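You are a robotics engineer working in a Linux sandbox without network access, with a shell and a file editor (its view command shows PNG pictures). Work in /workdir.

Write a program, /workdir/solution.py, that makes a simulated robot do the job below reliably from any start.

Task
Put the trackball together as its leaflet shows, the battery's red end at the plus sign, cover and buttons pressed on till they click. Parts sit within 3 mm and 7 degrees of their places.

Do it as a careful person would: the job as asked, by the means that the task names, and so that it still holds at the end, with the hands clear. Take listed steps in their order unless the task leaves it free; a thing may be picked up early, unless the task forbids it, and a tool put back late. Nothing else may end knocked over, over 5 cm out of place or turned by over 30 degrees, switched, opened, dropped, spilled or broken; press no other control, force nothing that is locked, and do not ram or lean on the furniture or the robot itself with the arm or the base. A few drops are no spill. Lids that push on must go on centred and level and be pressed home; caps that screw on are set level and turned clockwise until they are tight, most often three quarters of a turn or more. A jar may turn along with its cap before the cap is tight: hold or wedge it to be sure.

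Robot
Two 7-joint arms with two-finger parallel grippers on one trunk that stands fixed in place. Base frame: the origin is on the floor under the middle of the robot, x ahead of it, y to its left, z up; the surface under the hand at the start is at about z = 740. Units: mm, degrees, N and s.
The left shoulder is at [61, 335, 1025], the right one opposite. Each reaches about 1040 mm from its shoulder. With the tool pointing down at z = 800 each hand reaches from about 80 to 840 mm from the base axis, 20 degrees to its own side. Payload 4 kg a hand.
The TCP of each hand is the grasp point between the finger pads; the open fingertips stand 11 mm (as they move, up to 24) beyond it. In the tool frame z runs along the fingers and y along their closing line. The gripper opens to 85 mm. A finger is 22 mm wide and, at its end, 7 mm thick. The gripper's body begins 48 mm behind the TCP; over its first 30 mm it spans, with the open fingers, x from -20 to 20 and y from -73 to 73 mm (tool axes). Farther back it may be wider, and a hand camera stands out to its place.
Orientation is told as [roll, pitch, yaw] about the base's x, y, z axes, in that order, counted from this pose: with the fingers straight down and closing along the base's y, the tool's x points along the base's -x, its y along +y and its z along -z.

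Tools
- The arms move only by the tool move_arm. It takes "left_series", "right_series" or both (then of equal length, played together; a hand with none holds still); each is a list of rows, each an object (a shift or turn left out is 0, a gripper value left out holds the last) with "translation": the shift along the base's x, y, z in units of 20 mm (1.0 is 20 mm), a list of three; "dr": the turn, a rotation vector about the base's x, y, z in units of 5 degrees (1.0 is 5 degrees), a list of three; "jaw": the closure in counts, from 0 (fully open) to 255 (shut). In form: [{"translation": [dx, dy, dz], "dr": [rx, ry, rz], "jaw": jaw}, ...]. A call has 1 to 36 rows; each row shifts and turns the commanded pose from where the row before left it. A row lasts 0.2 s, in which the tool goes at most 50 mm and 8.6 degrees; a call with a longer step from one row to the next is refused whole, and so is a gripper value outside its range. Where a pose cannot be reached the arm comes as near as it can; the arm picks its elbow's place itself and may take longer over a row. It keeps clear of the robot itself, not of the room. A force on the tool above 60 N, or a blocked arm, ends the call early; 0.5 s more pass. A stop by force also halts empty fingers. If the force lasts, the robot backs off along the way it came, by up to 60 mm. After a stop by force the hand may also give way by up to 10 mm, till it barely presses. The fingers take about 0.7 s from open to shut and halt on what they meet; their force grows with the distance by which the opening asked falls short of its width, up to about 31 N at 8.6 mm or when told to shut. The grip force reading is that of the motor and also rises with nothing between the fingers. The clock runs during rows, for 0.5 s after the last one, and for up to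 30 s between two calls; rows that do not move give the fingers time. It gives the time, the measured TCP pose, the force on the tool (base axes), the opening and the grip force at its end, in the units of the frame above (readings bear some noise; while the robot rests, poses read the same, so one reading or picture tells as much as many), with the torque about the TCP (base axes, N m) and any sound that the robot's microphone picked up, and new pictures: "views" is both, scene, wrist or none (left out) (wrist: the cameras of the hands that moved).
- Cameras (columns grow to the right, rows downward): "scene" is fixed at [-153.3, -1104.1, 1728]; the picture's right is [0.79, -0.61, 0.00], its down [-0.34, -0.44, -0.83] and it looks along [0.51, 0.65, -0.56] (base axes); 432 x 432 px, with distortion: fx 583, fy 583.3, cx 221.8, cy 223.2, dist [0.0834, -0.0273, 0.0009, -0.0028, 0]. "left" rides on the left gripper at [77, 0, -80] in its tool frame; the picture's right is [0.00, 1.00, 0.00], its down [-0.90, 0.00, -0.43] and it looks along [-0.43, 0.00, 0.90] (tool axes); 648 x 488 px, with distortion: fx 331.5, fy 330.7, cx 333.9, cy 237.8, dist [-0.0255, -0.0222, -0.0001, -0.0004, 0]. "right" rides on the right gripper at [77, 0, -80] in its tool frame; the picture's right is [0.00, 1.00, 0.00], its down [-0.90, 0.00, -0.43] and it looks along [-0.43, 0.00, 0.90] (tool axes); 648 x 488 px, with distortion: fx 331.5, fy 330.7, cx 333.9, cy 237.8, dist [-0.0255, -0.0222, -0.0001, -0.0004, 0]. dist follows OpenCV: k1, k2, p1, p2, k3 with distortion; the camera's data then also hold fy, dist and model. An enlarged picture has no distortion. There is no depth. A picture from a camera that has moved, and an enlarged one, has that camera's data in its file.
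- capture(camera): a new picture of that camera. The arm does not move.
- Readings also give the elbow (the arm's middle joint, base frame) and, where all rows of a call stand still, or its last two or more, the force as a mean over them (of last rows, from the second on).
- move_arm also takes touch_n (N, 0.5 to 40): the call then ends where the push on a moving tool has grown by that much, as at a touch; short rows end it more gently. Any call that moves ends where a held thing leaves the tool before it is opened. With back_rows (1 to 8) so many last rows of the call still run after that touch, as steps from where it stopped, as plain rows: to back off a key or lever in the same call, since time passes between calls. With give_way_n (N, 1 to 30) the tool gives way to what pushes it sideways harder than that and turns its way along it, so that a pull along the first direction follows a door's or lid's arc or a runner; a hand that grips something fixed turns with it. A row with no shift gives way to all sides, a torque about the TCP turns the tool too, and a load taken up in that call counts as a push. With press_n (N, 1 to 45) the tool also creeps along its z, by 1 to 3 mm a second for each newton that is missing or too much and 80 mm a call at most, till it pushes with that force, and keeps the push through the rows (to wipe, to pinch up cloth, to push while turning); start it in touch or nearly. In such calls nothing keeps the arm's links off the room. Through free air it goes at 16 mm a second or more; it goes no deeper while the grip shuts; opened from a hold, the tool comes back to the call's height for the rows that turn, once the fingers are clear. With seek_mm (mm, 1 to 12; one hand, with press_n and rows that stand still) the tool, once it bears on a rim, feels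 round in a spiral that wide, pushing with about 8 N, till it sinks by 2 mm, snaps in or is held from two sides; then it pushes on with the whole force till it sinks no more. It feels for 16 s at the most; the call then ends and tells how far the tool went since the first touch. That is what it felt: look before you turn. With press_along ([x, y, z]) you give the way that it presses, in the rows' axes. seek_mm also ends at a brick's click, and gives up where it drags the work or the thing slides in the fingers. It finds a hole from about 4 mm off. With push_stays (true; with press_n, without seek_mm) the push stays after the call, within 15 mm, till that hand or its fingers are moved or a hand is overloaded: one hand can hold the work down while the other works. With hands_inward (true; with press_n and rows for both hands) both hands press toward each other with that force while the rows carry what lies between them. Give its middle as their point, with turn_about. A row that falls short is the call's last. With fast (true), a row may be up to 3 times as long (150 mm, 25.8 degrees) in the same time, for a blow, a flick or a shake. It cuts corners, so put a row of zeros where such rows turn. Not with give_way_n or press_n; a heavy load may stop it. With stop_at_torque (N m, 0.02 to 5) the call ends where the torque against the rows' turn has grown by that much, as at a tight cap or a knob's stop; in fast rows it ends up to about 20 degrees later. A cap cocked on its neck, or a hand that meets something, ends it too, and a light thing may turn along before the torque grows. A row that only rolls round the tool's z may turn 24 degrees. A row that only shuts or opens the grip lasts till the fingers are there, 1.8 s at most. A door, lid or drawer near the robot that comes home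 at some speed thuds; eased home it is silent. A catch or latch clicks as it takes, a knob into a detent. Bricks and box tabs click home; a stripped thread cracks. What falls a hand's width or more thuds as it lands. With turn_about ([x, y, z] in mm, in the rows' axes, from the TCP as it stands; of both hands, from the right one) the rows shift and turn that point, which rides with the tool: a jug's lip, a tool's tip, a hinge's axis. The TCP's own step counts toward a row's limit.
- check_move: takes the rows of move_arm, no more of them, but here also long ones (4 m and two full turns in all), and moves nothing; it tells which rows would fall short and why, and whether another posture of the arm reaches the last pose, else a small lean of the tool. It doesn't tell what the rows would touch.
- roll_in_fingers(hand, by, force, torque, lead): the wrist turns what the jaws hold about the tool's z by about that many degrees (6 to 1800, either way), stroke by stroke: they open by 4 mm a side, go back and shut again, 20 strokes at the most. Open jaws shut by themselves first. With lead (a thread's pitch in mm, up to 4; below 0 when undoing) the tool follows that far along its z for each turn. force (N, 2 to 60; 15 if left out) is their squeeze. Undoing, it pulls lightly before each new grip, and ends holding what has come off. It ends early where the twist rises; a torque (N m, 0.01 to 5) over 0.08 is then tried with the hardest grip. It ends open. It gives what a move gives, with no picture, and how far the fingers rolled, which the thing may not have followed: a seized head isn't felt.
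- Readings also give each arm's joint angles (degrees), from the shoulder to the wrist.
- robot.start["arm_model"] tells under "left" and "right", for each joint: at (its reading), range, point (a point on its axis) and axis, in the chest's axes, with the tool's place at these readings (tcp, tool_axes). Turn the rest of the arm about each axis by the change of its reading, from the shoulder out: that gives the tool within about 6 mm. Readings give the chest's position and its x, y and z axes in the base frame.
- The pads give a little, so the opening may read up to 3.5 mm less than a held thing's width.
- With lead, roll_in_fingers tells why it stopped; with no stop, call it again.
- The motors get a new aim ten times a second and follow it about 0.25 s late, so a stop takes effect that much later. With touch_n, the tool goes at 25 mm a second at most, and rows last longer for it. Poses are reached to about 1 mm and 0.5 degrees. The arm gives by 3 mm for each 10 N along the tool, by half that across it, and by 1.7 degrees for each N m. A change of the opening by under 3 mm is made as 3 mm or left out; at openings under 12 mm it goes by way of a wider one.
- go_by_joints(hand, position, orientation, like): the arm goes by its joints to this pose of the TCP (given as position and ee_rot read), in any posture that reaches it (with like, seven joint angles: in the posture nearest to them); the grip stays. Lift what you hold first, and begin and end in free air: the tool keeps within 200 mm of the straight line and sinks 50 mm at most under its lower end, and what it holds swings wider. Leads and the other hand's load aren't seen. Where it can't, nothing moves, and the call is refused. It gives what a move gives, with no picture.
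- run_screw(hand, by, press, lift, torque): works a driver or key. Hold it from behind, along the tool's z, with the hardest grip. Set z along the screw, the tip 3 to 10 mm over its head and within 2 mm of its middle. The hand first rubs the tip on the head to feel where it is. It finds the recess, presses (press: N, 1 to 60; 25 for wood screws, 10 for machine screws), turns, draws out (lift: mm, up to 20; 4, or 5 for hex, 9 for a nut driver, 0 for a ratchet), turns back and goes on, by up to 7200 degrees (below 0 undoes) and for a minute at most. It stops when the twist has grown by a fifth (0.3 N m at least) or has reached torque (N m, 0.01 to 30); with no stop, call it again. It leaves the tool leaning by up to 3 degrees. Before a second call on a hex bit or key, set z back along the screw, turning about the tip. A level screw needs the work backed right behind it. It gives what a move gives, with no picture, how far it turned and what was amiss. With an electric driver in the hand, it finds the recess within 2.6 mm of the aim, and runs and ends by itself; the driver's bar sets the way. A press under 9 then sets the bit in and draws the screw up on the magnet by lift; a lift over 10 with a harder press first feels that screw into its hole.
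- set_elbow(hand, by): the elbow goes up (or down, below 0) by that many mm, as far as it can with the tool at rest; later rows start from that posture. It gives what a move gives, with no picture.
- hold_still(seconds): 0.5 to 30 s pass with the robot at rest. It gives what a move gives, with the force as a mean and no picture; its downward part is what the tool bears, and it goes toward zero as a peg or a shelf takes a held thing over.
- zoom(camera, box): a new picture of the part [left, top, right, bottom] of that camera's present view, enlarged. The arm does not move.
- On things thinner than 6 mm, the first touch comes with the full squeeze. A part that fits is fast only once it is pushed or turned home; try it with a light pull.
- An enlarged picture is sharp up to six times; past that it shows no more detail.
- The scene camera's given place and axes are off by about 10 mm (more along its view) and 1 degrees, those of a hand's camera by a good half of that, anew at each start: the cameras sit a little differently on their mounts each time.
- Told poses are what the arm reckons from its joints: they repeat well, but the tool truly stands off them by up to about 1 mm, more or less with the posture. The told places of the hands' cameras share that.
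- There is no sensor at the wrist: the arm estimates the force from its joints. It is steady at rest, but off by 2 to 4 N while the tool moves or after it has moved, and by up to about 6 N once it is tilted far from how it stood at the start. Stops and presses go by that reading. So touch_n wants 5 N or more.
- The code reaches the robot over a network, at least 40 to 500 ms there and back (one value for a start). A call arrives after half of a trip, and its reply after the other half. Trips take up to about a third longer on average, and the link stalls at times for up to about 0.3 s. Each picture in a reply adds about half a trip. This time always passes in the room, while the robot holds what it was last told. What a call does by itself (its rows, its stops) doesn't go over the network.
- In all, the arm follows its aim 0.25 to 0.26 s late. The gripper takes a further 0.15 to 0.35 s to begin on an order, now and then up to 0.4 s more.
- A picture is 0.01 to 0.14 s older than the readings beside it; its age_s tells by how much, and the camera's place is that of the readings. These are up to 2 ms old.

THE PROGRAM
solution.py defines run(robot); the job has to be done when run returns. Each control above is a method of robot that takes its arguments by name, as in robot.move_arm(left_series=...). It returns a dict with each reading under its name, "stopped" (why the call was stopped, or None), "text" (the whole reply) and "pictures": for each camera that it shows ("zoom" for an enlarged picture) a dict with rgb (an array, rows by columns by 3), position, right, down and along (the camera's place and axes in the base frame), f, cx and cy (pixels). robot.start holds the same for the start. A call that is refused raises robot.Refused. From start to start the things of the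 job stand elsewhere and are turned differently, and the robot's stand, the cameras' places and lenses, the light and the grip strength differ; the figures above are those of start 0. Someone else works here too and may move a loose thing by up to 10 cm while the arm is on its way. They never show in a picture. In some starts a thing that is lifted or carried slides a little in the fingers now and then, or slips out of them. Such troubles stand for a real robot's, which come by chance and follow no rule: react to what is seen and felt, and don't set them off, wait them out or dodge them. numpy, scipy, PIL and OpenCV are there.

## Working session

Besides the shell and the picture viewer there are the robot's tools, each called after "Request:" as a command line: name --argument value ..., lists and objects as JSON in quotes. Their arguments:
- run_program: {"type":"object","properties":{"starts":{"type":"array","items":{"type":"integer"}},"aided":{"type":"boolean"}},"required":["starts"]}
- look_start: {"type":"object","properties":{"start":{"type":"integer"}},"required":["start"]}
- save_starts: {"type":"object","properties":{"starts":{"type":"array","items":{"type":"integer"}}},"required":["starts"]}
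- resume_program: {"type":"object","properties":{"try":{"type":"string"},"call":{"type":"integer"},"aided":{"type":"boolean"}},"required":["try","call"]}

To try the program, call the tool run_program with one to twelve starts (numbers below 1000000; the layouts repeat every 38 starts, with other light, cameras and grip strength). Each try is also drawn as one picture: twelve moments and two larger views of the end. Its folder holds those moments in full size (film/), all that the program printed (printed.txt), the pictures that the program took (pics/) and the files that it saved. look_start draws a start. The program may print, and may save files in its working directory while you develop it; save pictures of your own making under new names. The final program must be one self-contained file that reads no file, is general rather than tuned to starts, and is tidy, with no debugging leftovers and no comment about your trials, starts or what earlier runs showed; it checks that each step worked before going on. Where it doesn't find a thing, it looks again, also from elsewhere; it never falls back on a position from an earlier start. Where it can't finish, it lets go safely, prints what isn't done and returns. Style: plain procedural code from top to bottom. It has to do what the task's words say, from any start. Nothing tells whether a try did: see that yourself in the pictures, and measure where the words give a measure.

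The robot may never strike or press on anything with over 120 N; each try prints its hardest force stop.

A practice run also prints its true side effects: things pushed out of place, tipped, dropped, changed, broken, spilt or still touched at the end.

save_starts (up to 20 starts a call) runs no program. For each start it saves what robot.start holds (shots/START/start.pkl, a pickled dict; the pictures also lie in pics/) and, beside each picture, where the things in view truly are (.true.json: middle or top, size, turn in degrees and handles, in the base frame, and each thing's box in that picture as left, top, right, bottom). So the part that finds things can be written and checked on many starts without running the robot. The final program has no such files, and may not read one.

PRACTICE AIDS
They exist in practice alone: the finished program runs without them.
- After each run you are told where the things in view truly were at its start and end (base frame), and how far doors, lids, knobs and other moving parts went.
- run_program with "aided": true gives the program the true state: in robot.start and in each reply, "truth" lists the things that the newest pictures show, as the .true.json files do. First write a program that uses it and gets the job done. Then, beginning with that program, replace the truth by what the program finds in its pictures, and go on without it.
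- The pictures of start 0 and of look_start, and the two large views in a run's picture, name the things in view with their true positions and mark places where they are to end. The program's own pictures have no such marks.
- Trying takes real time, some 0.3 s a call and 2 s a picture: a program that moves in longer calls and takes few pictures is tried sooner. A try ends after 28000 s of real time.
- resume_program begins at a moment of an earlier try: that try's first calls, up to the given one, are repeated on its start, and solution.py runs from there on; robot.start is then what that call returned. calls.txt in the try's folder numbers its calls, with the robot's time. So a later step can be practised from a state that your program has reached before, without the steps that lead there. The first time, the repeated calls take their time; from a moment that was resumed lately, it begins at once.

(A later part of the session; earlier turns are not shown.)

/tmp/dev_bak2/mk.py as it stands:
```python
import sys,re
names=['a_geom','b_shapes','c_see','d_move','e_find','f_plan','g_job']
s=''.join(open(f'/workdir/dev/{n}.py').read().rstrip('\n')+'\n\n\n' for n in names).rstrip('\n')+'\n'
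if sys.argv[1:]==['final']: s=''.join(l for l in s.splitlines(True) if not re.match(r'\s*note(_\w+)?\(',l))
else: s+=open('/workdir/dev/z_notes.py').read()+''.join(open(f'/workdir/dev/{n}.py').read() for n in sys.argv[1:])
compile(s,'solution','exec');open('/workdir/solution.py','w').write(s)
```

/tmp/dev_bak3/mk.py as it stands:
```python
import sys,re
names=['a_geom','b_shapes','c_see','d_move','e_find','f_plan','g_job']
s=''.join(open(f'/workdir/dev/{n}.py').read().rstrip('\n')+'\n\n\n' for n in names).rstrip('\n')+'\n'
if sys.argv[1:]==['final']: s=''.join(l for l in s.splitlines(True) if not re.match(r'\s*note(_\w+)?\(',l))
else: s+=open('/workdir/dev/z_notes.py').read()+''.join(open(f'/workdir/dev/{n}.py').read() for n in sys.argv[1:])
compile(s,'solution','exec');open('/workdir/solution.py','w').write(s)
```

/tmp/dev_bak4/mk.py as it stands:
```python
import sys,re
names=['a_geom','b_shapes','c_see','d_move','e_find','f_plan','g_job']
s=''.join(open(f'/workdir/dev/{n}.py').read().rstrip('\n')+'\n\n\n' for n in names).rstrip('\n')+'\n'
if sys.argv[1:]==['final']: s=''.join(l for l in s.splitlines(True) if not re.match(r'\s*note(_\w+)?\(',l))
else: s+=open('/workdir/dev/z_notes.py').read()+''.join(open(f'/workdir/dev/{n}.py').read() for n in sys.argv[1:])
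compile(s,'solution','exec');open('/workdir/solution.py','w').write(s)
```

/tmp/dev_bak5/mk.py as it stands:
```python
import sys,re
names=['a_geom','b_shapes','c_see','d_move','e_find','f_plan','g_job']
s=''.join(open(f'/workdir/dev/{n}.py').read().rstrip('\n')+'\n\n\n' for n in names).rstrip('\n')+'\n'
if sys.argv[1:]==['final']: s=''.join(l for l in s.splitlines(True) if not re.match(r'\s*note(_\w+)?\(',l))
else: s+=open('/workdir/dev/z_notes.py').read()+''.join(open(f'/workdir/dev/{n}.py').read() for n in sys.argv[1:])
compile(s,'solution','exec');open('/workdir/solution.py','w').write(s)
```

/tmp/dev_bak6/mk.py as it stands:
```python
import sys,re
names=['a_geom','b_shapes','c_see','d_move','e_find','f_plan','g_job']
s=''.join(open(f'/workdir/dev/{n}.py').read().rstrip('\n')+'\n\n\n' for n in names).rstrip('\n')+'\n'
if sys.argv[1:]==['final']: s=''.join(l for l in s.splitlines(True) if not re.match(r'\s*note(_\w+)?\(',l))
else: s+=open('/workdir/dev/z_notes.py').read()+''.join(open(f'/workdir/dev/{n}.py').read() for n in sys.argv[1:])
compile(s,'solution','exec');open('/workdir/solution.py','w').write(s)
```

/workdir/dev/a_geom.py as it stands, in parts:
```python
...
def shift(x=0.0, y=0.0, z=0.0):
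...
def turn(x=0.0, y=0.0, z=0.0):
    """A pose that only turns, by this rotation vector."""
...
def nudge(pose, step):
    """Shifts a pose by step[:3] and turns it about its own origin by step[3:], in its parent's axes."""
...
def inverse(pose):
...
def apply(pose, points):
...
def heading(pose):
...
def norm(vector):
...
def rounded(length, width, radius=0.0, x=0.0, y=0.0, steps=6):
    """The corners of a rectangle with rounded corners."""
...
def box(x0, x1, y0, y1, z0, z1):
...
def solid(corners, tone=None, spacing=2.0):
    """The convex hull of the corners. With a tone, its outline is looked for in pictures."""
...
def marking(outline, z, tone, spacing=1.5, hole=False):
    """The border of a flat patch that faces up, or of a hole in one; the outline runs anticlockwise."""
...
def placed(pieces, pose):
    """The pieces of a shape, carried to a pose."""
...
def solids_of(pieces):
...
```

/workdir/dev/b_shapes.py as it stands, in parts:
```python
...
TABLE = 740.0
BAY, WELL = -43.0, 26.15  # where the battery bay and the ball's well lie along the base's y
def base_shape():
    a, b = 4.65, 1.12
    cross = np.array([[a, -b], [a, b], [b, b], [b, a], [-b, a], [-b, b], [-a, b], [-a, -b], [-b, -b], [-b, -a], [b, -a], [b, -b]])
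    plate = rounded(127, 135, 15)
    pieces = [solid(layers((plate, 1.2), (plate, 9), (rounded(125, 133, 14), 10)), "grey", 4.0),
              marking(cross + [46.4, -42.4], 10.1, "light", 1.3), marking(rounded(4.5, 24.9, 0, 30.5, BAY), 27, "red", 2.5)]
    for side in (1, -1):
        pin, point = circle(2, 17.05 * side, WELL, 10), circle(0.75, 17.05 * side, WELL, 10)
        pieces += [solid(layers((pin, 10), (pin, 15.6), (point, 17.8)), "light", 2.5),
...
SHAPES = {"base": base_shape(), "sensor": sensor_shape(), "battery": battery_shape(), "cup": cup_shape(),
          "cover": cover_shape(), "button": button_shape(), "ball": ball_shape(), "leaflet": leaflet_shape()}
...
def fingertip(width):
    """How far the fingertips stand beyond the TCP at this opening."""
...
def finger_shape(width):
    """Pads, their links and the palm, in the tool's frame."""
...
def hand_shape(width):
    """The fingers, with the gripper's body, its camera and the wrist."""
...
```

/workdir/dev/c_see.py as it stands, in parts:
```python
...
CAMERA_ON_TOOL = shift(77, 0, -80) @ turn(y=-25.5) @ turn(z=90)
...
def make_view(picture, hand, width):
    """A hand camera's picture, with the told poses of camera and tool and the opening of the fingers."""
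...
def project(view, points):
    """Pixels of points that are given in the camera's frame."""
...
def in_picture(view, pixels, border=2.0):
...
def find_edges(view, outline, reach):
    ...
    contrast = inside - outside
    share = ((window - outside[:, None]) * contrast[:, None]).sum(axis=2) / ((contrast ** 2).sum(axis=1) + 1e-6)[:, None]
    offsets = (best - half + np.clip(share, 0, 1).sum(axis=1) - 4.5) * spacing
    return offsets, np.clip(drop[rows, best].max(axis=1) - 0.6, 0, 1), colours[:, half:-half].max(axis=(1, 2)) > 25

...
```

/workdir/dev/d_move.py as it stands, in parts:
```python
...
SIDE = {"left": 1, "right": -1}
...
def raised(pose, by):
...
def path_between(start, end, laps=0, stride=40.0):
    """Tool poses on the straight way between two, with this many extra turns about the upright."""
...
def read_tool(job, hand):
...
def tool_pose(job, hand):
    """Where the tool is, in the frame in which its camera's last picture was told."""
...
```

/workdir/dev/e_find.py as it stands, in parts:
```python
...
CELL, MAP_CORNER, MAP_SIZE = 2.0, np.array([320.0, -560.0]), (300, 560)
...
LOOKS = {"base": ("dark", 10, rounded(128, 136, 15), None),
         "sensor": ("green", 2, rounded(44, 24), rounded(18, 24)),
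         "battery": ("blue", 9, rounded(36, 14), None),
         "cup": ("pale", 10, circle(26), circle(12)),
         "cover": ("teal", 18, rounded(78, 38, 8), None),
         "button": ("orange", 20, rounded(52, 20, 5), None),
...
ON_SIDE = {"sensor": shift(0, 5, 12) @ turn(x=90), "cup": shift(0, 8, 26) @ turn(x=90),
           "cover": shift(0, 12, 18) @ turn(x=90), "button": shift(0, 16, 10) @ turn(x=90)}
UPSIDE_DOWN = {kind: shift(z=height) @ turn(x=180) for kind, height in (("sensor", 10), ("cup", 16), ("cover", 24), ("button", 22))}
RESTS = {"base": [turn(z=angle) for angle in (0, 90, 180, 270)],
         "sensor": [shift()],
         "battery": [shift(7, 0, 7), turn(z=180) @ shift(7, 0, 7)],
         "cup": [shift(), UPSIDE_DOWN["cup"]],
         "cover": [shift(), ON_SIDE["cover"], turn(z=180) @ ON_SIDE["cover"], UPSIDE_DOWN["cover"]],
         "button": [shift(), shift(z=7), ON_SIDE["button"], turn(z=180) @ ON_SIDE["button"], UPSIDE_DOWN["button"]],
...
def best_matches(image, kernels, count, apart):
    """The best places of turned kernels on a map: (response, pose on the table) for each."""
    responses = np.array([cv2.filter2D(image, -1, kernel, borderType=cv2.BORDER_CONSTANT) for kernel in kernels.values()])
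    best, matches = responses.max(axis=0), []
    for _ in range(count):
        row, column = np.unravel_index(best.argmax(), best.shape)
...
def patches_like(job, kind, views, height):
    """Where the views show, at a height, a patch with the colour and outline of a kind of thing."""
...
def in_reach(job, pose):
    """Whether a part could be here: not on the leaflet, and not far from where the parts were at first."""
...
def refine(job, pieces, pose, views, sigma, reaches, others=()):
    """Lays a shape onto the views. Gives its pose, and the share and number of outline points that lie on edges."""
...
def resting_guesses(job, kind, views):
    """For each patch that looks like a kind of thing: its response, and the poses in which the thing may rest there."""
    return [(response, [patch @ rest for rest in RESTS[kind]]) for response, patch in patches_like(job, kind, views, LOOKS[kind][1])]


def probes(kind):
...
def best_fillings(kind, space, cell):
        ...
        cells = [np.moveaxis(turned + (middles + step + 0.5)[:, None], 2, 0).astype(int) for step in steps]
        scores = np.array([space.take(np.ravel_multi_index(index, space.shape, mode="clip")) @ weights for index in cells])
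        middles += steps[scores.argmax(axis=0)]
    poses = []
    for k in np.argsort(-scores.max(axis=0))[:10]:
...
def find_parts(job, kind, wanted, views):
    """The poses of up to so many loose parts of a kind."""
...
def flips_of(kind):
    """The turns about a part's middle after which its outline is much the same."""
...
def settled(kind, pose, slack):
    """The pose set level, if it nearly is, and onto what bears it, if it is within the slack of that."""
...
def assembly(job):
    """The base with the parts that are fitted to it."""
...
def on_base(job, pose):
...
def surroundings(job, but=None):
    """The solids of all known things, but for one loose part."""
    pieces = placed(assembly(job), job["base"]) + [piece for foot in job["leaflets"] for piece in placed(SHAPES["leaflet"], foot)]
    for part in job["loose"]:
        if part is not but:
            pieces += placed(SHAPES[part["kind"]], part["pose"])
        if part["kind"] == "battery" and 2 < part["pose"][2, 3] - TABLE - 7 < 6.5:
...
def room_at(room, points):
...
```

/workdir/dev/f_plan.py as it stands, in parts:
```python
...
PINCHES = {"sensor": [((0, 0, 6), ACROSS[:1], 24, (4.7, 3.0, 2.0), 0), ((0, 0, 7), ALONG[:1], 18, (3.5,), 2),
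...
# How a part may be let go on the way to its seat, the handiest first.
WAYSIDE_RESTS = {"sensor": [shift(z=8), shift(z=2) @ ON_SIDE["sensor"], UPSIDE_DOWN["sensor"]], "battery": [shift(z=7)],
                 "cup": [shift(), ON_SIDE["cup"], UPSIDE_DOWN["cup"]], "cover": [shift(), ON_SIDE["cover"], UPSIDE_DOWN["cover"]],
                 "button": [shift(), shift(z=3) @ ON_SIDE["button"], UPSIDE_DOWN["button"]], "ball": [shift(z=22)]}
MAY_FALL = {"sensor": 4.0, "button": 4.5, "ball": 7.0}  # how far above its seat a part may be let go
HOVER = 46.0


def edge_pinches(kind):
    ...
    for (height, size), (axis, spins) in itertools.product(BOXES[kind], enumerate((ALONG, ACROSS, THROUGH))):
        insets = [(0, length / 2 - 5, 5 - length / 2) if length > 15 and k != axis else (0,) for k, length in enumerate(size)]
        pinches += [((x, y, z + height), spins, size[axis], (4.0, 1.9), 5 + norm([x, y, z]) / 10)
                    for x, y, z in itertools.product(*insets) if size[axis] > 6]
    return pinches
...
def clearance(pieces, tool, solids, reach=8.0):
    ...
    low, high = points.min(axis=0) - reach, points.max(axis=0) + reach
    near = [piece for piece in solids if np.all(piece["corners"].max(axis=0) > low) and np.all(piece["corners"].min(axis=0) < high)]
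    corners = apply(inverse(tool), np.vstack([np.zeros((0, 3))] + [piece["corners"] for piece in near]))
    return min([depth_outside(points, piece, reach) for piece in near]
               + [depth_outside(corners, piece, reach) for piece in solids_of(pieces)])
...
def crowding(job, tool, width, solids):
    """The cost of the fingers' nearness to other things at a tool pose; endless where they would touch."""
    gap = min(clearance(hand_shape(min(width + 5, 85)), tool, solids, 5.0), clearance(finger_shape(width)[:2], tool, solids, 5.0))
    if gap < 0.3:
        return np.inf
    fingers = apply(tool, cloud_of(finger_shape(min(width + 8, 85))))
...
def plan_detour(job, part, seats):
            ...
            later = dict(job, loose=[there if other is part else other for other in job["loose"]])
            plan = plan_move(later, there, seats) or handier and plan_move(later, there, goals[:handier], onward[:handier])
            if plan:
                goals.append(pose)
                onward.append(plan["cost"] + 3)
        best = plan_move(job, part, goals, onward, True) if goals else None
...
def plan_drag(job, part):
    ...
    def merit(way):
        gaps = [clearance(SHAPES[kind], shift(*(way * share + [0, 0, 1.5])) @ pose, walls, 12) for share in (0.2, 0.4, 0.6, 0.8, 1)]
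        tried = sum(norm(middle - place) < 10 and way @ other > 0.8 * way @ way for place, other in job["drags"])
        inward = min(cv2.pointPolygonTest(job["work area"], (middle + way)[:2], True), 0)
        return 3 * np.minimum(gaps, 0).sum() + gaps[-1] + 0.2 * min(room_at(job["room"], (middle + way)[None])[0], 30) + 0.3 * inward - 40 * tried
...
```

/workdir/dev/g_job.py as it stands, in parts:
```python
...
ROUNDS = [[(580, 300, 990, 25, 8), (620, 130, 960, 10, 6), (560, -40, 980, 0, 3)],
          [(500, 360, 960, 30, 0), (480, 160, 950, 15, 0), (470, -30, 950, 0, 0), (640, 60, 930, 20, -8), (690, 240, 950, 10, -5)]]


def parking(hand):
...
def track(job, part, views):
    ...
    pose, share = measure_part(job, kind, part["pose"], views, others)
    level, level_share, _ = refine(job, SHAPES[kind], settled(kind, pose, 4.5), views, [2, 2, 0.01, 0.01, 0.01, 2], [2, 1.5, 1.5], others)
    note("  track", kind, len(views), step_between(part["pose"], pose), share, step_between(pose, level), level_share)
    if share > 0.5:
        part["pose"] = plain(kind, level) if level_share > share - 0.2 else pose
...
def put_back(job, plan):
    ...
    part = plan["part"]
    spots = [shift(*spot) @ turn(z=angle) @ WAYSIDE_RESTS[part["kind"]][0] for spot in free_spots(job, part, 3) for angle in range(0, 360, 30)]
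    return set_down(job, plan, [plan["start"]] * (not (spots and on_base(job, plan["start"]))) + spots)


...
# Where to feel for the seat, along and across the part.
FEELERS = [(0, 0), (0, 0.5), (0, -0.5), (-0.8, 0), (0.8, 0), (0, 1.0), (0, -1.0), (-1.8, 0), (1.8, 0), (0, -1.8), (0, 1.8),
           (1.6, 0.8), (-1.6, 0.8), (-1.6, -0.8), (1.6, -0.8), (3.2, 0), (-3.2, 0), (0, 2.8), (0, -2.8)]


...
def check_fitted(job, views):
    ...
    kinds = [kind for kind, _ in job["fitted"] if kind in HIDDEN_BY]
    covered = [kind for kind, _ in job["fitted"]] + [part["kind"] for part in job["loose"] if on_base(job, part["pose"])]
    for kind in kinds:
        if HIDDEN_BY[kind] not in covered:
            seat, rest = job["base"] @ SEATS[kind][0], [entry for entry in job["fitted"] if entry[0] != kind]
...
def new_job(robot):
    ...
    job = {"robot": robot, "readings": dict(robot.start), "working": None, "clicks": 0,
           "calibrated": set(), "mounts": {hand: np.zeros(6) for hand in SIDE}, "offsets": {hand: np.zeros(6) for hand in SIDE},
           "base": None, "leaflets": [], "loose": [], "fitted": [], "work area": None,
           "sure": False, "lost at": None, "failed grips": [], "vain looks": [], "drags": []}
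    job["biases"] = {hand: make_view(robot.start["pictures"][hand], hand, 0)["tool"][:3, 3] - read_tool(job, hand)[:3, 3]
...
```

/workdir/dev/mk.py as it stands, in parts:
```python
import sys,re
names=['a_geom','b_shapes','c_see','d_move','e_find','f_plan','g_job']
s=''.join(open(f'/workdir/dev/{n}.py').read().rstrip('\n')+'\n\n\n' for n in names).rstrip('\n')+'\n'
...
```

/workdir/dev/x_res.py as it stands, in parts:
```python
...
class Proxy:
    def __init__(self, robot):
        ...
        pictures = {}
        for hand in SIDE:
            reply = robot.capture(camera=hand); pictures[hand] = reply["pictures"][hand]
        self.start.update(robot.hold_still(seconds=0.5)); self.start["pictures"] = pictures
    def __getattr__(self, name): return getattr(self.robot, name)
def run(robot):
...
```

```bash
cd /workdir/dev && cat > /tmp/tidy1.py <<'EOF'
R = {}
def r(f, n, text, count=1): R.setdefault(f, []).append((n, count, text.strip("\n")))
r("b_shapes", 12, '''
    cross = np.array([[a, -b], [a, b], [b, b], [b, a], [-b, a], [-b, b],
                      [-a, b], [-a, -b], [-b, -b], [-b, -a], [b, -a], [b, -b]])''')
r("b_shapes", 15, '''
              marking(cross + [46.4, -42.4], 10.1, "light", 1.3),
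              marking(rounded(4.5, 24.9, 0, 30.5, BAY), 27, "red", 2.5)]''')
r("b_shapes", 94, '''
    palm = solid(box(-20, 20, -70, 70, -90, tip - 38))
    return [solid(pad * [1, side, 1], "dark") for side in (1, -1)], links + [palm]''')
r("c_see", 109, '''
    before = (level[:, :-8] + level[:, 1:-7] + level[:, 2:-6]) / 3
    beyond = (level[:, 6:-2] + level[:, 7:-1] + level[:, 8:]) / 3''')
r("c_see", 120, '''
    share = ((window - outside[:, None]) * contrast[:, None]).sum(axis=2)
    share /= ((contrast ** 2).sum(axis=1) + 1e-6)[:, None]''')
r("d_move", 71, '''
    """The path between two tool poses on which the wrist neither winds up nor straightens."""''')
r("d_move", 75, '''
        path = path_between(first, last, laps, stride)
        if upright:
            path = path_between(start, first) + path + path_between(last, end)''')
r("d_move", 108, '''
    widths, counts = [0, 8.8, 18.4, 31.2, 45.1, 58.3, 72.5, 85.2], [255, 230, 200, 160, 120, 80, 40, 0]
    return int(round(np.interp(width, widths, counts)))''')
r("e_find", 20, '''
UPSIDE_DOWN = {kind: shift(z=height) @ turn(x=180)
               for kind, height in (("sensor", 10), ("cup", 16), ("cover", 24), ("button", 22))}''')
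r("e_find", 91, '''
    responses = np.array([cv2.filter2D(image, -1, kernel, borderType=cv2.BORDER_CONSTANT)
                          for kernel in kernels.values()])''')
r("e_find", 96, '''
        pose = shift(*(MAP_CORNER + [row * CELL, column * CELL]), TABLE) @ turn(z=angle)
        matches.append((float(best[row, column]), pose))''')
r("e_find", 111, '''
    least = max(0.15, 0.3 * matches[0][0])
    return [(response, pose) for response, pose in matches if response > least and in_reach(job, pose)]''')
r("e_find", 135, '''
        corners = project(view, apply(inverse(camera) @ pose, pieces[0]["corners"]))
        if len(terms) < 7 and in_picture(view, corners).any():''')
r("e_find", 147, '''
    return [(response, [patch @ rest for rest in RESTS[kind]])
            for response, patch in patches_like(job, kind, views, LOOKS[kind][1])]''')
r("e_find", 158, '''
    weights = np.r_[np.ones(len(inside)) / len(inside), -np.ones(len(outside)) / len(outside)]
    return np.vstack([inside, outside]) - middle, weights''')
r("e_find", 169, '''
        scores = np.array([space.take(np.ravel_multi_index(index, space.shape, mode="clip")) @ weights
                           for index in cells])''')
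r("e_find", 183, '''
    peaks = best_matches(blobs.max(axis=2), {0: np.ones((1, 1))}, 30, 30)
    cells = [((patch[:2, 3] - MAP_CORNER) / CELL).astype(int) for response, patch in peaks''')
r("e_find", 192, '''
        wide, narrow = [6, 6, loose, 2 * loose, 2 * loose, 8], [3, 3, 3 * loose, 6 * loose, 6 * loose, 5]
        rough = [refine(job, pieces, start, views, wide, [8, 5], others)[0] for start in starts]
        fits = [refine(job, pieces, pose, views, narrow, [3, 2, 1.5, 1.5], others) for pose in rough]''', 2)
r("e_find", 214, '''
    """What speaks against a fit: few outline points, a place far off or in the air, or a vain close look there."""''')
r("e_find", 227, '''
    searches = [(resting_guesses, 1.0, [], 0.65), (tumbled_guesses, 5.0, flips_of(kind), 0.48)]
    for guesses, loose, flips, least in searches:''')
r("e_find", 245, '''
    flips = turn(y=180), turn(x=90), turn(x=-90), turn(x=30), turn(x=-30)
    return [shift(*middle) @ flip @ shift(*-middle) for flip in flips]''')
r("e_find", 257, '''
        slope = math.degrees(math.asin(np.clip(pose[2, 0], -1, 1)))
        return shift(*pose[:3, 3]) @ turn(z=heading(pose)) @ turn(y=-slope)''')
r("e_find", 289, '''
    pieces = placed(assembly(job), job["base"])
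    for foot in job["leaflets"]:
        pieces += placed(SHAPES["leaflet"], foot)''')
r("e_find", 311, '''
    for kind, pose in [("base", job["base"])] + [(part["kind"], part["pose"]) for part in job["loose"]]:
        corners = np.vstack([apply(pose, piece["corners"]) for piece in solids_of(SHAPES[kind])])''', 2)
r("f_plan", 24, '''
WAYSIDE_RESTS = {"sensor": [shift(z=8), shift(z=2) @ ON_SIDE["sensor"], UPSIDE_DOWN["sensor"]],
                 "battery": [shift(z=7)],
                 "cup": [shift(), ON_SIDE["cup"], UPSIDE_DOWN["cup"]],
                 "cover": [shift(), ON_SIDE["cover"], UPSIDE_DOWN["cover"]],
                 "button": [shift(), shift(z=3) @ ON_SIDE["button"], UPSIDE_DOWN["button"]],
                 "ball": [shift(z=22)]}''', 3)
r("f_plan", 35, '''
        insets = [(0, length / 2 - 5, 5 - length / 2) if length > 15 and k != axis else (0,)
                  for k, length in enumerate(size)]''')
r("f_plan", 45, '''
    pinches = list(itertools.product(PINCHES[kind], (0, 3, -3, 6, -6)))
    if by_edges:
        pinches += itertools.product(edge_pinches(kind), (0, 8, -8))''')
r("f_plan", 51, '''
                shallowness = (bites[0] - bite) / bites[0]
                grips.append((tips @ shift(z=-fingertip(width)), width, cost + 2 * shallowness + (aside / 8) ** 2))''')
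r("f_plan", 74, '''
    near = [piece for piece in solids
            if np.all(piece["corners"].max(axis=0) > low) and np.all(piece["corners"].min(axis=0) < high)]''')
r("f_plan", 99, '''
    gap = min(clearance(hand_shape(min(width + 5, 85)), tool, solids, 5.0),
              clearance(finger_shape(width)[:2], tool, solids, 5.0))''')
r("f_plan", 135, '''
            near = np.linalg.norm(picks[..., :3, 3] - failed[:3, 3], axis=-1) < 8
            alike = near & (abs(picks[..., :3, 1] @ failed[:3, 1]) > 0.95)''')
r("f_plan", 180, '''
            plan = plan_move(later, there, seats)
            if handier and not plan:
                plan = plan_move(later, there, goals[:handier], onward[:handier])''')
r("f_plan", 192, '''
    """The hand, the pose of its shut fingertips on a hemmed-in part, and the way to draw that free; or None."""''')
r("f_plan", 198, '''
        gaps = [clearance(SHAPES[kind], shift(*(way * share + [0, 0, 1.5])) @ pose, walls, 12)
                for share in (0.2, 0.4, 0.6, 0.8, 1)]''')
r("f_plan", 201, '''
        room = min(room_at(job["room"], (middle + way)[None])[0], 30)
        return 3 * np.minimum(gaps, 0).sum() + gaps[-1] + 0.2 * room + 0.3 * inward - 40 * tried''')
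r("g_job", 9, '''
          [(500, 360, 960, 30, 0), (480, 160, 950, 15, 0), (470, -30, 950, 0, 0), (640, 60, 930, 20, -8),
           (690, 240, 950, 10, -5)]]''')
r("g_job", 120, '''
        def poses_at(tool, params):
            return tool @ nudge(CAMERA_ON_TOOL, params[:6]), base_at(params)

        terms = [(view, SHAPES["base"], functools.partial(poses_at, view["tool"]),''')
r("g_job", 164, '''
        poses = find_parts(job, kind, missing(job).count(kind), views)
        job["loose"] += [{"kind": kind, "pose": pose} for pose in poses]''')
r("g_job", 199, '''
    level, level_share, _ = refine(job, SHAPES[kind], settled(kind, pose, 4.5), views,
                                   [2, 2, 0.01, 0.01, 0.01, 2], [2, 1.5, 1.5], others)''')
r("g_job", 285, '''
    """The held part's pose in a view, and its share. Sigma runs across, along the closing line and downward."""''')
r("g_job", 288, '''
    slant = math.degrees(math.atan2(downs[:, 0].sum(), downs[:, 2].sum()))
    frame = shift(z=fingertip(plan["width"]) - 5) @ turn(y=slant)''')
r("g_job", 372, '''
    distances = np.linalg.norm(tools[:, :3, 3] - tool_pose(job, hand)[:3, 3], axis=1)
    costs = stance_costs(hand, raised(tools, 3), plan["width"]) + distances / 200''')
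r("g_job", 388, '''
    spots = [shift(*spot) @ turn(z=angle) @ WAYSIDE_RESTS[part["kind"]][0]
             for spot in free_spots(job, part, 3) for angle in range(0, 360, 30)]''')
r("g_job", 396, '''
# This high above its seat a part is clear of it; lower than the second height, it is on its way in.
ENTRY = {"sensor": 12, "battery": 17, "cup": 9, "cover": 17, "button": 9, "ball": 16}
ENTERED = {"sensor": 5.5, "battery": 5, "cup": 5, "cover": 8, "button": 6.8, "ball": 16}''', 2)
r("g_job", 401, '''
FEELERS = [(0, 0), (0, 0.5), (0, -0.5), (-0.8, 0), (0.8, 0), (0, 1.0), (0, -1.0), (-1.8, 0), (1.8, 0), (0, -1.8),
           (0, 1.8), (1.6, 0.8), (-1.6, 0.8), (-1.6, -0.8), (1.6, -0.8), (3.2, 0), (-3.2, 0), (0, 2.8), (0, -2.8)]''', 2)
r("g_job", 424, '''
    clear = [(fall, 1.0) for fall in np.arange(0, most + 0.6, 0.5 if most else 1.0)]
    grazing = [(most + 1.0 if most else 0.0, -1.5)]
    for fall, gap in clear + grazing:''')
r("g_job", 481, '''
    """Presses down till a click, the force limit or a slide of the fingers, and eases off. Tells whether it clicked."""''')
r("g_job", 485, '''
        giving_way = np.sign(force[:2]) * np.maximum(abs(force[:2]) - 2.5, 0) / 4
        step = np.r_[giving_way, -4.0 if force[2] < limit - 12 else -2.5]''')
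r("g_job", 511, '''
    """Strikes off a fitted part that lies open and is no longer in its seat. Tells whether all are in place."""''')
r("g_job", 513, '''
    covered = [kind for kind, _ in job["fitted"]]
    covered += [part["kind"] for part in job["loose"] if on_base(job, part["pose"])]''')
r("g_job", 526, '''
    """Measures the base, a part on it and the fitted parts. Tells whether all is as thought."""''')
r("g_job", 618, '''
           "calibrated": set(), "mounts": {hand: np.zeros(6) for hand in SIDE},
           "offsets": {hand: np.zeros(6) for hand in SIDE}, "biases": {},''')
r("g_job", 621, '''
    for hand in SIDE:
        told = make_view(robot.start["pictures"][hand], hand, 0)["tool"]
        job["biases"][hand] = told[:3, 3] - read_tool(job, hand)[:3, 3]''', 2)
for f, edits in R.items():
    L = open(f + ".py").read().split("\n")
    for n, count, text in sorted(edits, reverse=True):
        L[n - 1:n - 1 + count] = text.split("\n")
    open(f + ".py", "w").write("\n".join(L))
EOF
python3 /tmp/tidy1.py && python3 mk.py && for f in a_geom b_shapes c_see d_move e_find f_plan g_job; do diff /tmp/dev_bak6/$f.py $f.py | grep -c '^[<>]'; awk -v f=$f 'length>120 && $0 !~ /^ *note/ {print f":"FNR":"$0}' $f.py; done; for f in e_find f_plan g_job; do diff -U1 /tmp/dev_bak6/$f.py $f.py; done | grep -v '^@@' | cut -c1-150 | sed -n 1,260p
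```

```text
0
9
6
9
51
40
58
--- /tmp/dev_bak6/e_find.py	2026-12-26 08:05:07.411986389 +0000
+++ e_find.py	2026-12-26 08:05:50.745187246 +0000
            "cover": shift(0, 12, 18) @ turn(x=90), "button": shift(0, 16, 10) @ turn(x=90)}
-UPSIDE_DOWN = {kind: shift(z=height) @ turn(x=180) for kind, height in (("sensor", 10), ("cup", 16), ("cover", 24), ("button", 22))}
+UPSIDE_DOWN = {kind: shift(z=height) @ turn(x=180)
+               for kind, height in (("sensor", 10), ("cup", 16), ("cover", 24), ("button", 22))}
 RESTS = {"base": [turn(z=angle) for angle in (0, 90, 180, 270)],
     """The best places of turned kernels on a map: (response, pose on the table) for each."""
-    responses = np.array([cv2.filter2D(image, -1, kernel, borderType=cv2.BORDER_CONSTANT) for kernel in kernels.values()])
+    responses = np.array([cv2.filter2D(image, -1, kernel, borderType=cv2.BORDER_CONSTANT)
+                          for kernel in kernels.values()])
     best, matches = responses.max(axis=0), []
         angle = list(kernels)[responses[:, row, column].argmax()]
-        matches.append((float(best[row, column]), shift(*(MAP_CORNER + [row * CELL, column * CELL]), TABLE) @ turn(z=angle)))
+        pose = shift(*(MAP_CORNER + [row * CELL, column * CELL]), TABLE) @ turn(z=angle)
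+        matches.append((float(best[row, column]), pose))
         cv2.circle(best, (int(column), int(row)), round(apart / CELL), -1.0, -1)
     matches = best_matches(colour_map(job, views, colour, height), kernels, 8, 0.9 * np.ptp(outline[:, 1]))
-    return [(response, pose) for response, pose in matches if response > max(0.15, 0.3 * matches[0][0]) and in_reach(job, pose)]
+    least = max(0.15, 0.3 * matches[0][0])
+    return [(response, pose) for response, pose in matches if response > least and in_reach(job, pose)]
 
         camera = camera_pose(view, job["mounts"])
-        if len(terms) < 7 and in_picture(view, project(view, apply(inverse(camera) @ pose, pieces[0]["corners"]))).any():
+        corners = project(view, apply(inverse(camera) @ pose, pieces[0]["corners"]))
+        if len(terms) < 7 and in_picture(view, corners).any():
             terms.append((view, pieces, lambda step, camera=camera: (camera, nudge(pose, step)),
     """For each patch that looks like a kind of thing: its response, and the poses in which the thing may rest there."""
-    return [(response, [patch @ rest for rest in RESTS[kind]]) for response, patch in patches_like(job, kind, views, LOOKS[kind][1])]
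+    return [(response, [patch @ rest for rest in RESTS[kind]])
+            for response, patch in patches_like(job, kind, views, LOOKS[kind][1])]
 
     inside, outside = points[depth < 0][:80], points[(depth > 2) & (depth < 8)][:120]
-    return np.vstack([inside, outside]) - middle, np.r_[np.ones(len(inside)) / len(inside), -np.ones(len(outside)) / len(outside)]
+    weights = np.r_[np.ones(len(inside)) / len(inside), -np.ones(len(outside)) / len(outside)]
+    return np.vstack([inside, outside]) - middle, weights
 
         cells = [np.moveaxis(turned + (middles + step + 0.5)[:, None], 2, 0).astype(int) for step in steps]
-        scores = np.array([space.take(np.ravel_multi_index(index, space.shape, mode="clip")) @ weights for index in cells])
+        scores = np.array([space.take(np.ravel_multi_index(index, space.shape, mode="clip")) @ weights
+                           for index in cells])
         middles += steps[scores.argmax(axis=0)]
     blobs = gaussian_filter(space, 5 / VOXEL) - gaussian_filter(space, [28, 28, 5] / VOXEL)
-    cells = [((patch[:2, 3] - MAP_CORNER) / CELL).astype(int) for response, patch in best_matches(blobs.max(axis=2), {0: np.ones((1, 1))}, 30, 30)
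+    peaks = best_matches(blobs.max(axis=2), {0: np.ones((1, 1))}, 30, 30)
+    cells = [((patch[:2, 3] - MAP_CORNER) / CELL).astype(int) for response, patch in peaks
              if response > 0.12 and in_reach(job, patch)]
     def best_of(starts):
-        rough = [refine(job, pieces, start, views, [6, 6, loose, 2 * loose, 2 * loose, 8], [8, 5], others)[0] for start in starts]
-        fits = [refine(job, pieces, pose, views, [3, 3, 3 * loose, 6 * loose, 6 * loose, 5], [3, 2, 1.5, 1.5], others) for pose in rough]
+        wide, narrow = [6, 6, loose, 2 * loose, 2 * loose, 8], [3, 3, 3 * loose, 6 * loose, 6 * loose, 5]
+        rough = [refine(job, pieces, start, views, wide, [8, 5], others)[0] for start in starts]
+        fits = [refine(job, pieces, pose, views, narrow, [3, 2, 1.5, 1.5], others) for pose in rough]
         return max(fits, key=lambda result: result[1] * min(result[2], 40) * result[2] ** 0.25)
 def doubt(job, kind, count, pose):
-    """What speaks against a fit: few outline points, a place far off or in the air, or a close look that found nothing there."""
+    """What speaks against a fit: few outline points, a place far off or in the air, or a vain close look there."""
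     middle = middle_of(kind, pose)
     found = candidates(job, SHAPES[kind], [(0.8, [seat]) for seat in free_seats(job, kind)], views, 1.0, others)
-    for guesses, loose, flips, least in ((resting_guesses, 1.0, [], 0.65), (tumbled_guesses, 5.0, flips_of(kind), 0.48)):
+    searches = [(resting_guesses, 1.0, [], 0.65), (tumbled_guesses, 5.0, flips_of(kind), 0.48)]
+    for guesses, loose, flips, least in searches:
         if len(poses) < wanted:
     middle = middle_of(kind, shift())
-    return [shift(*middle) @ flip @ shift(*-middle) for flip in (turn(y=180), turn(x=90), turn(x=-90), turn(x=30), turn(x=-30))]
+    flips = turn(y=180), turn(x=90), turn(x=-90), turn(x=30), turn(x=-30)
+    return [shift(*middle) @ flip @ shift(*-middle) for flip in flips]
 
     if kind == "battery":
-        return shift(*pose[:3, 3]) @ turn(z=heading(pose)) @ turn(y=-math.degrees(math.asin(np.clip(pose[2, 0], -1, 1))))
+        slope = math.degrees(math.asin(np.clip(pose[2, 0], -1, 1)))
+        return shift(*pose[:3, 3]) @ turn(z=heading(pose)) @ turn(y=-slope)
     return pose
     """The solids of all known things, but for one loose part."""
-    pieces = placed(assembly(job), job["base"]) + [piece for foot in job["leaflets"] for piece in placed(SHAPES["leaflet"], foot)]
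+    pieces = placed(assembly(job), job["base"])
+    for foot in job["leaflets"]:
+        pieces += placed(SHAPES["leaflet"], foot)
     for part in job["loose"]:
     low = seen_through(job, views, [colours_of(view)["wood"] for view in views], 0.0)
-    for pieces, pose in [(SHAPES["base"], job["base"])] + [(SHAPES[part["kind"]], part["pose"]) for part in job["loose"]]:
-        corners = np.vstack([apply(pose, piece["corners"]) for piece in solids_of(pieces)])
+    for kind, pose in [("base", job["base"])] + [(part["kind"], part["pose"]) for part in job["loose"]]:
+        corners = np.vstack([apply(pose, piece["corners"]) for piece in solids_of(SHAPES[kind])])
         outline = cv2.convexHull(((corners[:, :2] - MAP_CORNER) / CELL)[:, ::-1].round().astype(np.int32))
--- /tmp/dev_bak6/f_plan.py	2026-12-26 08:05:07.412106309 +0000
+++ f_plan.py	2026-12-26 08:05:50.745463266 +0000
 # How a part may be let go on the way to its seat, the handiest first.
-WAYSIDE_RESTS = {"sensor": [shift(z=8), shift(z=2) @ ON_SIDE["sensor"], UPSIDE_DOWN["sensor"]], "battery": [shift(z=7)],
-                 "cup": [shift(), ON_SIDE["cup"], UPSIDE_DOWN["cup"]], "cover": [shift(), ON_SIDE["cover"], UPSIDE_DOWN["cover"]],
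-                 "button": [shift(), shift(z=3) @ ON_SIDE["button"], UPSIDE_DOWN["button"]], "ball": [shift(z=22)]}
+WAYSIDE_RESTS = {"sensor": [shift(z=8), shift(z=2) @ ON_SIDE["sensor"], UPSIDE_DOWN["sensor"]],
+                 "battery": [shift(z=7)],
+                 "cup": [shift(), ON_SIDE["cup"], UPSIDE_DOWN["cup"]],
+                 "cover": [shift(), ON_SIDE["cover"], UPSIDE_DOWN["cover"]],
+                 "button": [shift(), shift(z=3) @ ON_SIDE["button"], UPSIDE_DOWN["button"]],
+                 "ball": [shift(z=22)]}
 MAY_FALL = {"sensor": 4.0, "button": 4.5, "ball": 7.0}  # how far above its seat a part may be let go
     for (height, size), (axis, spins) in itertools.product(BOXES[kind], enumerate((ALONG, ACROSS, THROUGH))):
-        insets = [(0, length / 2 - 5, 5 - length / 2) if length > 15 and k != axis else (0,) for k, length in enumerate(size)]
+        insets = [(0, length / 2 - 5, 5 - length / 2) if length > 15 and k != axis else (0,)
+                  for k, length in enumerate(size)]
         pinches += [((x, y, z + height), spins, size[axis], (4.0, 1.9), 5 + norm([x, y, z]) / 10)
     leans, points, grips = [0, 5, 10, 15, 20, *range(27, 180, 7)], cloud_of(SHAPES[kind]), []
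-    pinches = [*itertools.product(PINCHES[kind], (0, 3, -3, 6, -6)), *itertools.product(edge_pinches(kind), (0, 8, -8) * by_edges)]
+    pinches = list(itertools.product(PINCHES[kind], (0, 3, -3, 6, -6)))
+    if by_edges:
+        pinches += itertools.product(edge_pinches(kind), (0, 8, -8))
     for (point, spins, width, bites, cost), aside in pinches:
             if not np.any((abs(x) < 12) & ((abs(y) > width / 2 + 1) & (z < 1) | (z < -50))):
-                grips.append((tips @ shift(z=-fingertip(width)), width, cost + 2 * (bites[0] - bite) / bites[0] + (aside / 8) ** 2))
+                shallowness = (bites[0] - bite) / bites[0]
+                grips.append((tips @ shift(z=-fingertip(width)), width, cost + 2 * shallowness + (aside / 8) ** 2))
     return tuple(np.array(column) for column in zip(*grips))
     low, high = points.min(axis=0) - reach, points.max(axis=0) + reach
-    near = [piece for piece in solids if np.all(piece["corners"].max(axis=0) > low) and np.all(piece["corners"].min(axis=0) < high)]
+    near = [piece for piece in solids
+            if np.all(piece["corners"].max(axis=0) > low) and np.all(piece["corners"].min(axis=0) < high)]
     corners = apply(inverse(tool), np.vstack([np.zeros((0, 3))] + [piece["corners"] for piece in near]))
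     """The cost of the fingers' nearness to other things at a tool pose; endless where they would touch."""
-    gap = min(clearance(hand_shape(min(width + 5, 85)), tool, solids, 5.0), clearance(finger_shape(width)[:2], tool, solids, 5.0))
+    gap = min(clearance(hand_shape(min(width + 5, 85)), tool, solids, 5.0),
+              clearance(finger_shape(width)[:2], tool, solids, 5.0))
     if gap < 0.3:
         for failed_hand, failed in job["failed grips"]:
-            alike = (np.linalg.norm(picks[..., :3, 3] - failed[:3, 3], axis=-1) < 8) & (abs(picks[..., :3, 1] @ failed[:3, 1]) > 0.95)
+            near = np.linalg.norm(picks[..., :3, 3] - failed[:3, 3], axis=-1) < 8
+            alike = near & (abs(picks[..., :3, 1] @ failed[:3, 1]) > 0.95)
             pick_costs += alike * (1.0 + (hand == failed_hand) + 2 * (picks[..., :3, 0] @ failed[:3, 0] > 0.9))
             later = dict(job, loose=[there if other is part else other for other in job["loose"]])
-            plan = plan_move(later, there, seats) or handier and plan_move(later, there, goals[:handier], onward[:handier])
+            plan = plan_move(later, there, seats)
+            if handier and not plan:
+                plan = plan_move(later, there, goals[:handier], onward[:handier])
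             if plan:
 def plan_drag(job, part):
-    """The hand, the pose of its shut fingertips on a hemmed-in part, and the way to draw that toward open ground; or None."""
+    """The hand, the pose of its shut fingertips on a hemmed-in part, and the way to draw that free; or None."""
     kind, pose, solids = part["kind"], part["pose"], surroundings(job, part)
     def merit(way):
-        gaps = [clearance(SHAPES[kind], shift(*(way * share + [0, 0, 1.5])) @ pose, walls, 12) for share in (0.2, 0.4, 0.6, 0.8, 1)]
+        gaps = [clearance(SHAPES[kind], shift(*(way * share + [0, 0, 1.5])) @ pose, walls, 12)
+                for share in (0.2, 0.4, 0.6, 0.8, 1)]
         tried = sum(norm(middle - place) < 10 and way @ other > 0.8 * way @ way for place, other in job["drags"])
         inward = min(cv2.pointPolygonTest(job["work area"], (middle + way)[:2], True), 0)
-        return 3 * np.minimum(gaps, 0).sum() + gaps[-1] + 0.2 * min(room_at(job["room"], (middle + way)[None])[0], 30) + 0.3 * inward - 40 * tried
+        room = min(room_at(job["room"], (middle + way)[None])[0], 30)
+        return 3 * np.minimum(gaps, 0).sum() + gaps[-1] + 0.2 * room + 0.3 * inward - 40 * tried
 
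--- /tmp/dev_bak6/g_job.py	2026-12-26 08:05:07.412154329 +0000
+++ g_job.py	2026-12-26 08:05:50.745702466 +0000
 ROUNDS = [[(580, 300, 990, 25, 8), (620, 130, 960, 10, 6), (560, -40, 980, 0, 3)],
-          [(500, 360, 960, 30, 0), (480, 160, 950, 15, 0), (470, -30, 950, 0, 0), (640, 60, 930, 20, -8), (690, 240, 950, 10, -5)]]
+          [(500, 360, 960, 30, 0), (480, 160, 950, 15, 0), (470, -30, 950, 0, 0), (640, 60, 930, 20, -8),
+           (690, 240, 950, 10, -5)]]
 
 
-        terms = [(view, SHAPES["base"], lambda params, tool=view["tool"]: (tool @ nudge(CAMERA_ON_TOOL, params[:6]), base_at(params)),
+        def poses_at(tool, params):
+            return tool @ nudge(CAMERA_ON_TOOL, params[:6]), base_at(params)
+
+        terms = [(view, SHAPES["base"], functools.partial(poses_at, view["tool"]),
                   placed(finger_shape(85), view["tool"])) for view in views]
     for kind in dict.fromkeys(missing(job)):
-        job["loose"] += [{"kind": kind, "pose": pose} for pose in find_parts(job, kind, missing(job).count(kind), views)]
+        poses = find_parts(job, kind, missing(job).count(kind), views)
+        job["loose"] += [{"kind": kind, "pose": pose} for pose in poses]
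     if job["work area"] is None:
     pose, share = measure_part(job, kind, part["pose"], views, others)
-    level, level_share, _ = refine(job, SHAPES[kind], settled(kind, pose, 4.5), views, [2, 2, 0.01, 0.01, 0.01, 2], [2, 1.5, 1.5], others)
+    level, level_share, _ = refine(job, SHAPES[kind], settled(kind, pose, 4.5), views,
+                                   [2, 2, 0.01, 0.01, 0.01, 2], [2, 1.5, 1.5], others)
     note("  track", kind, len(views), step_between(part["pose"], pose), share, step_between(pose, level), level_share)
 def fit_held(job, plan, view, start, sigma, reaches):
-    """Lays the held part onto a view, with sigma across, along the closing line and downward. Gives its pose and share."""
+    """The held part's pose in a view, and its share. Sigma runs across, along the closing line and downward."""
     kind, camera = plan["part"]["kind"], nudge(CAMERA_ON_TOOL, job["mounts"][plan["hand"]])
     downs = np.array([plan["down"], -view["tool"][2, :3]])
-    frame = shift(z=fingertip(plan["width"]) - 5) @ turn(y=math.degrees(math.atan2(downs[:, 0].sum(), downs[:, 2].sum())))
+    slant = math.degrees(math.atan2(downs[:, 0].sum(), downs[:, 2].sum()))
+    frame = shift(z=fingertip(plan["width"]) - 5) @ turn(y=slant)
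     sigma = np.add(sigma, np.eye(6)[0] * sigma[2] * norm(downs[0] - downs[1]) / 2)
     tools = np.array(goals) @ inverse(plan["held"])
-    costs = stance_costs(hand, raised(tools, 3), plan["width"]) + np.linalg.norm(tools[:, :3, 3] - tool_pose(job, hand)[:3, 3], axis=1) / 200
+    distances = np.linalg.norm(tools[:, :3, 3] - tool_pose(job, hand)[:3, 3], axis=1)
+    costs = stance_costs(hand, raised(tools, 3), plan["width"]) + distances / 200
     goal = goals[best_stance(job, raised(tools, 3), costs, plan["width"], surroundings(job, part))[1]]
     part = plan["part"]
-    spots = [shift(*spot) @ turn(z=angle) @ WAYSIDE_RESTS[part["kind"]][0] for spot in free_spots(job, part, 3) for angle in range(0, 360, 30)]
+    spots = [shift(*spot) @ turn(z=angle) @ WAYSIDE_RESTS[part["kind"]][0]
+             for spot in free_spots(job, part, 3) for angle in range(0, 360, 30)]
     return set_down(job, plan, [plan["start"]] * (not (spots and on_base(job, plan["start"]))) + spots)
 
-ENTRY = {"sensor": 12, "battery": 17, "cup": 9, "cover": 17, "button": 9, "ball": 16}  # this high, a part is clear of its seat
-ENTERED = {"sensor": 5.5, "battery": 5, "cup": 5, "cover": 8, "button": 6.8, "ball": 16}  # lower than this, it is on its way in
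+# This high above its seat a part is clear of it; lower than the second height, it is on its way in.
+ENTRY = {"sensor": 12, "battery": 17, "cup": 9, "cover": 17, "button": 9, "ball": 16}
+ENTERED = {"sensor": 5.5, "battery": 5, "cup": 5, "cover": 8, "button": 6.8, "ball": 16}
 PRESS_AT = {"cover": 24, "button": 22}  # the parts that click, and the height of their tops
 # Where to feel for the seat, along and across the part.
-FEELERS = [(0, 0), (0, 0.5), (0, -0.5), (-0.8, 0), (0.8, 0), (0, 1.0), (0, -1.0), (-1.8, 0), (1.8, 0), (0, -1.8), (0, 1.8),
-           (1.6, 0.8), (-1.6, 0.8), (-1.6, -0.8), (1.6, -0.8), (3.2, 0), (-3.2, 0), (0, 2.8), (0, -2.8)]
+FEELERS = [(0, 0), (0, 0.5), (0, -0.5), (-0.8, 0), (0.8, 0), (0, 1.0), (0, -1.0), (-1.8, 0), (1.8, 0), (0, -1.8),
+           (0, 1.8), (1.6, 0.8), (-1.6, 0.8), (-1.6, -0.8), (1.6, -0.8), (3.2, 0), (-3.2, 0), (0, 2.8), (0, -2.8)]
 
         return None
-    for fall, gap in [(fall, 1.0) for fall in np.arange(0, most + 0.6, 0.5 if most else 1.0)] + [(most + 1.0 if most else 0.0, -1.5)]:
+    clear = [(fall, 1.0) for fall in np.arange(0, most + 0.6, 0.5 if most else 1.0)]
+    grazing = [(most + 1.0 if most else 0.0, -1.5)]
+    for fall, gap in clear + grazing:
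         if clearance(hand_shape(min(plan["width"] + 5, 85)), raised(tool, fall), solids) > gap:
 def press(job, hand, tool, limit):
-    """Presses down from a pose till a click is heard, the force is at its limit or the fingers slide, and eases off again."""
+    """Presses down till a click, the force limit or a slide of the fingers, and eases off. Tells whether it clicked."""
     clicks, idle = job["clicks"], np.array(job["readings"][hand + "_ft_force"], float)
     while job["clicks"] == clicks and force[2] < limit and asked[2] > -48:
-        step = np.r_[np.sign(force[:2]) * np.maximum(abs(force[:2]) - 2.5, 0) / 4, -4.0 if force[2] < limit - 12 else -2.5]
+        giving_way = np.sign(force[:2]) * np.maximum(abs(force[:2]) - 2.5, 0) / 4
+        step = np.r_[giving_way, -4.0 if force[2] < limit - 12 else -2.5]
         reply = command(job, "move_arm", **{hand + "_series": [{"translation": (step / 20).tolist()}, {}]})
 def check_fitted(job, views):
-    """Strikes from the list those fitted parts that lie open and are no longer in their seats. Tells whether all are."""
+    """Strikes off a fitted part that lies open and is no longer in its seat. Tells whether all are in place."""
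     kinds = [kind for kind, _ in job["fitted"] if kind in HIDDEN_BY]
-    covered = [kind for kind, _ in job["fitted"]] + [part["kind"] for part in job["loose"] if on_base(job, part["pose"])]
+    covered = [kind for kind, _ in job["fitted"]]
+    covered += [part["kind"] for part in job["loose"] if on_base(job, part["pose"])]
     for kind in kinds:
 def inspect(job, part=None):
-    """Measures the base and a part on it, and sees that the fitted parts are still in place. Tells whether all is as thought."""
+    """Measures the base, a part on it and the fitted parts. Tells whether all is as thought."""
     views = look_at_base(job, job["working"] or "left", 2)
     job = {"robot": robot, "readings": dict(robot.start), "working": None, "clicks": 0,
-           "calibrated": set(), "mounts": {hand: np.zeros(6) for hand in SIDE}, "offsets": {hand: np.zeros(6) for hand in SIDE},
+           "calibrated": set(), "mounts": {hand: np.zeros(6) for hand in SIDE},
+           "offsets": {hand: np.zeros(6) for hand in SIDE}, "biases": {},
            "base": None, "leaflets": [], "loose": [], "fitted": [], "work area": None,
            "sure": False, "lost at": None, "failed grips": [], "vain looks": [], "drags": []}
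-    job["biases"] = {hand: make_view(robot.start["pictures"][hand], hand, 0)["tool"][:3, 3] - read_tool(job, hand)[:3, 3]
-                     for hand in SIDE}
+    for hand in SIDE:
+        told = make_view(robot.start["pictures"][hand], hand, 0)["tool"]
+        job["biases"][hand] = told[:3, 3] - read_tool(job, hand)[:3, 3]
     return job
```

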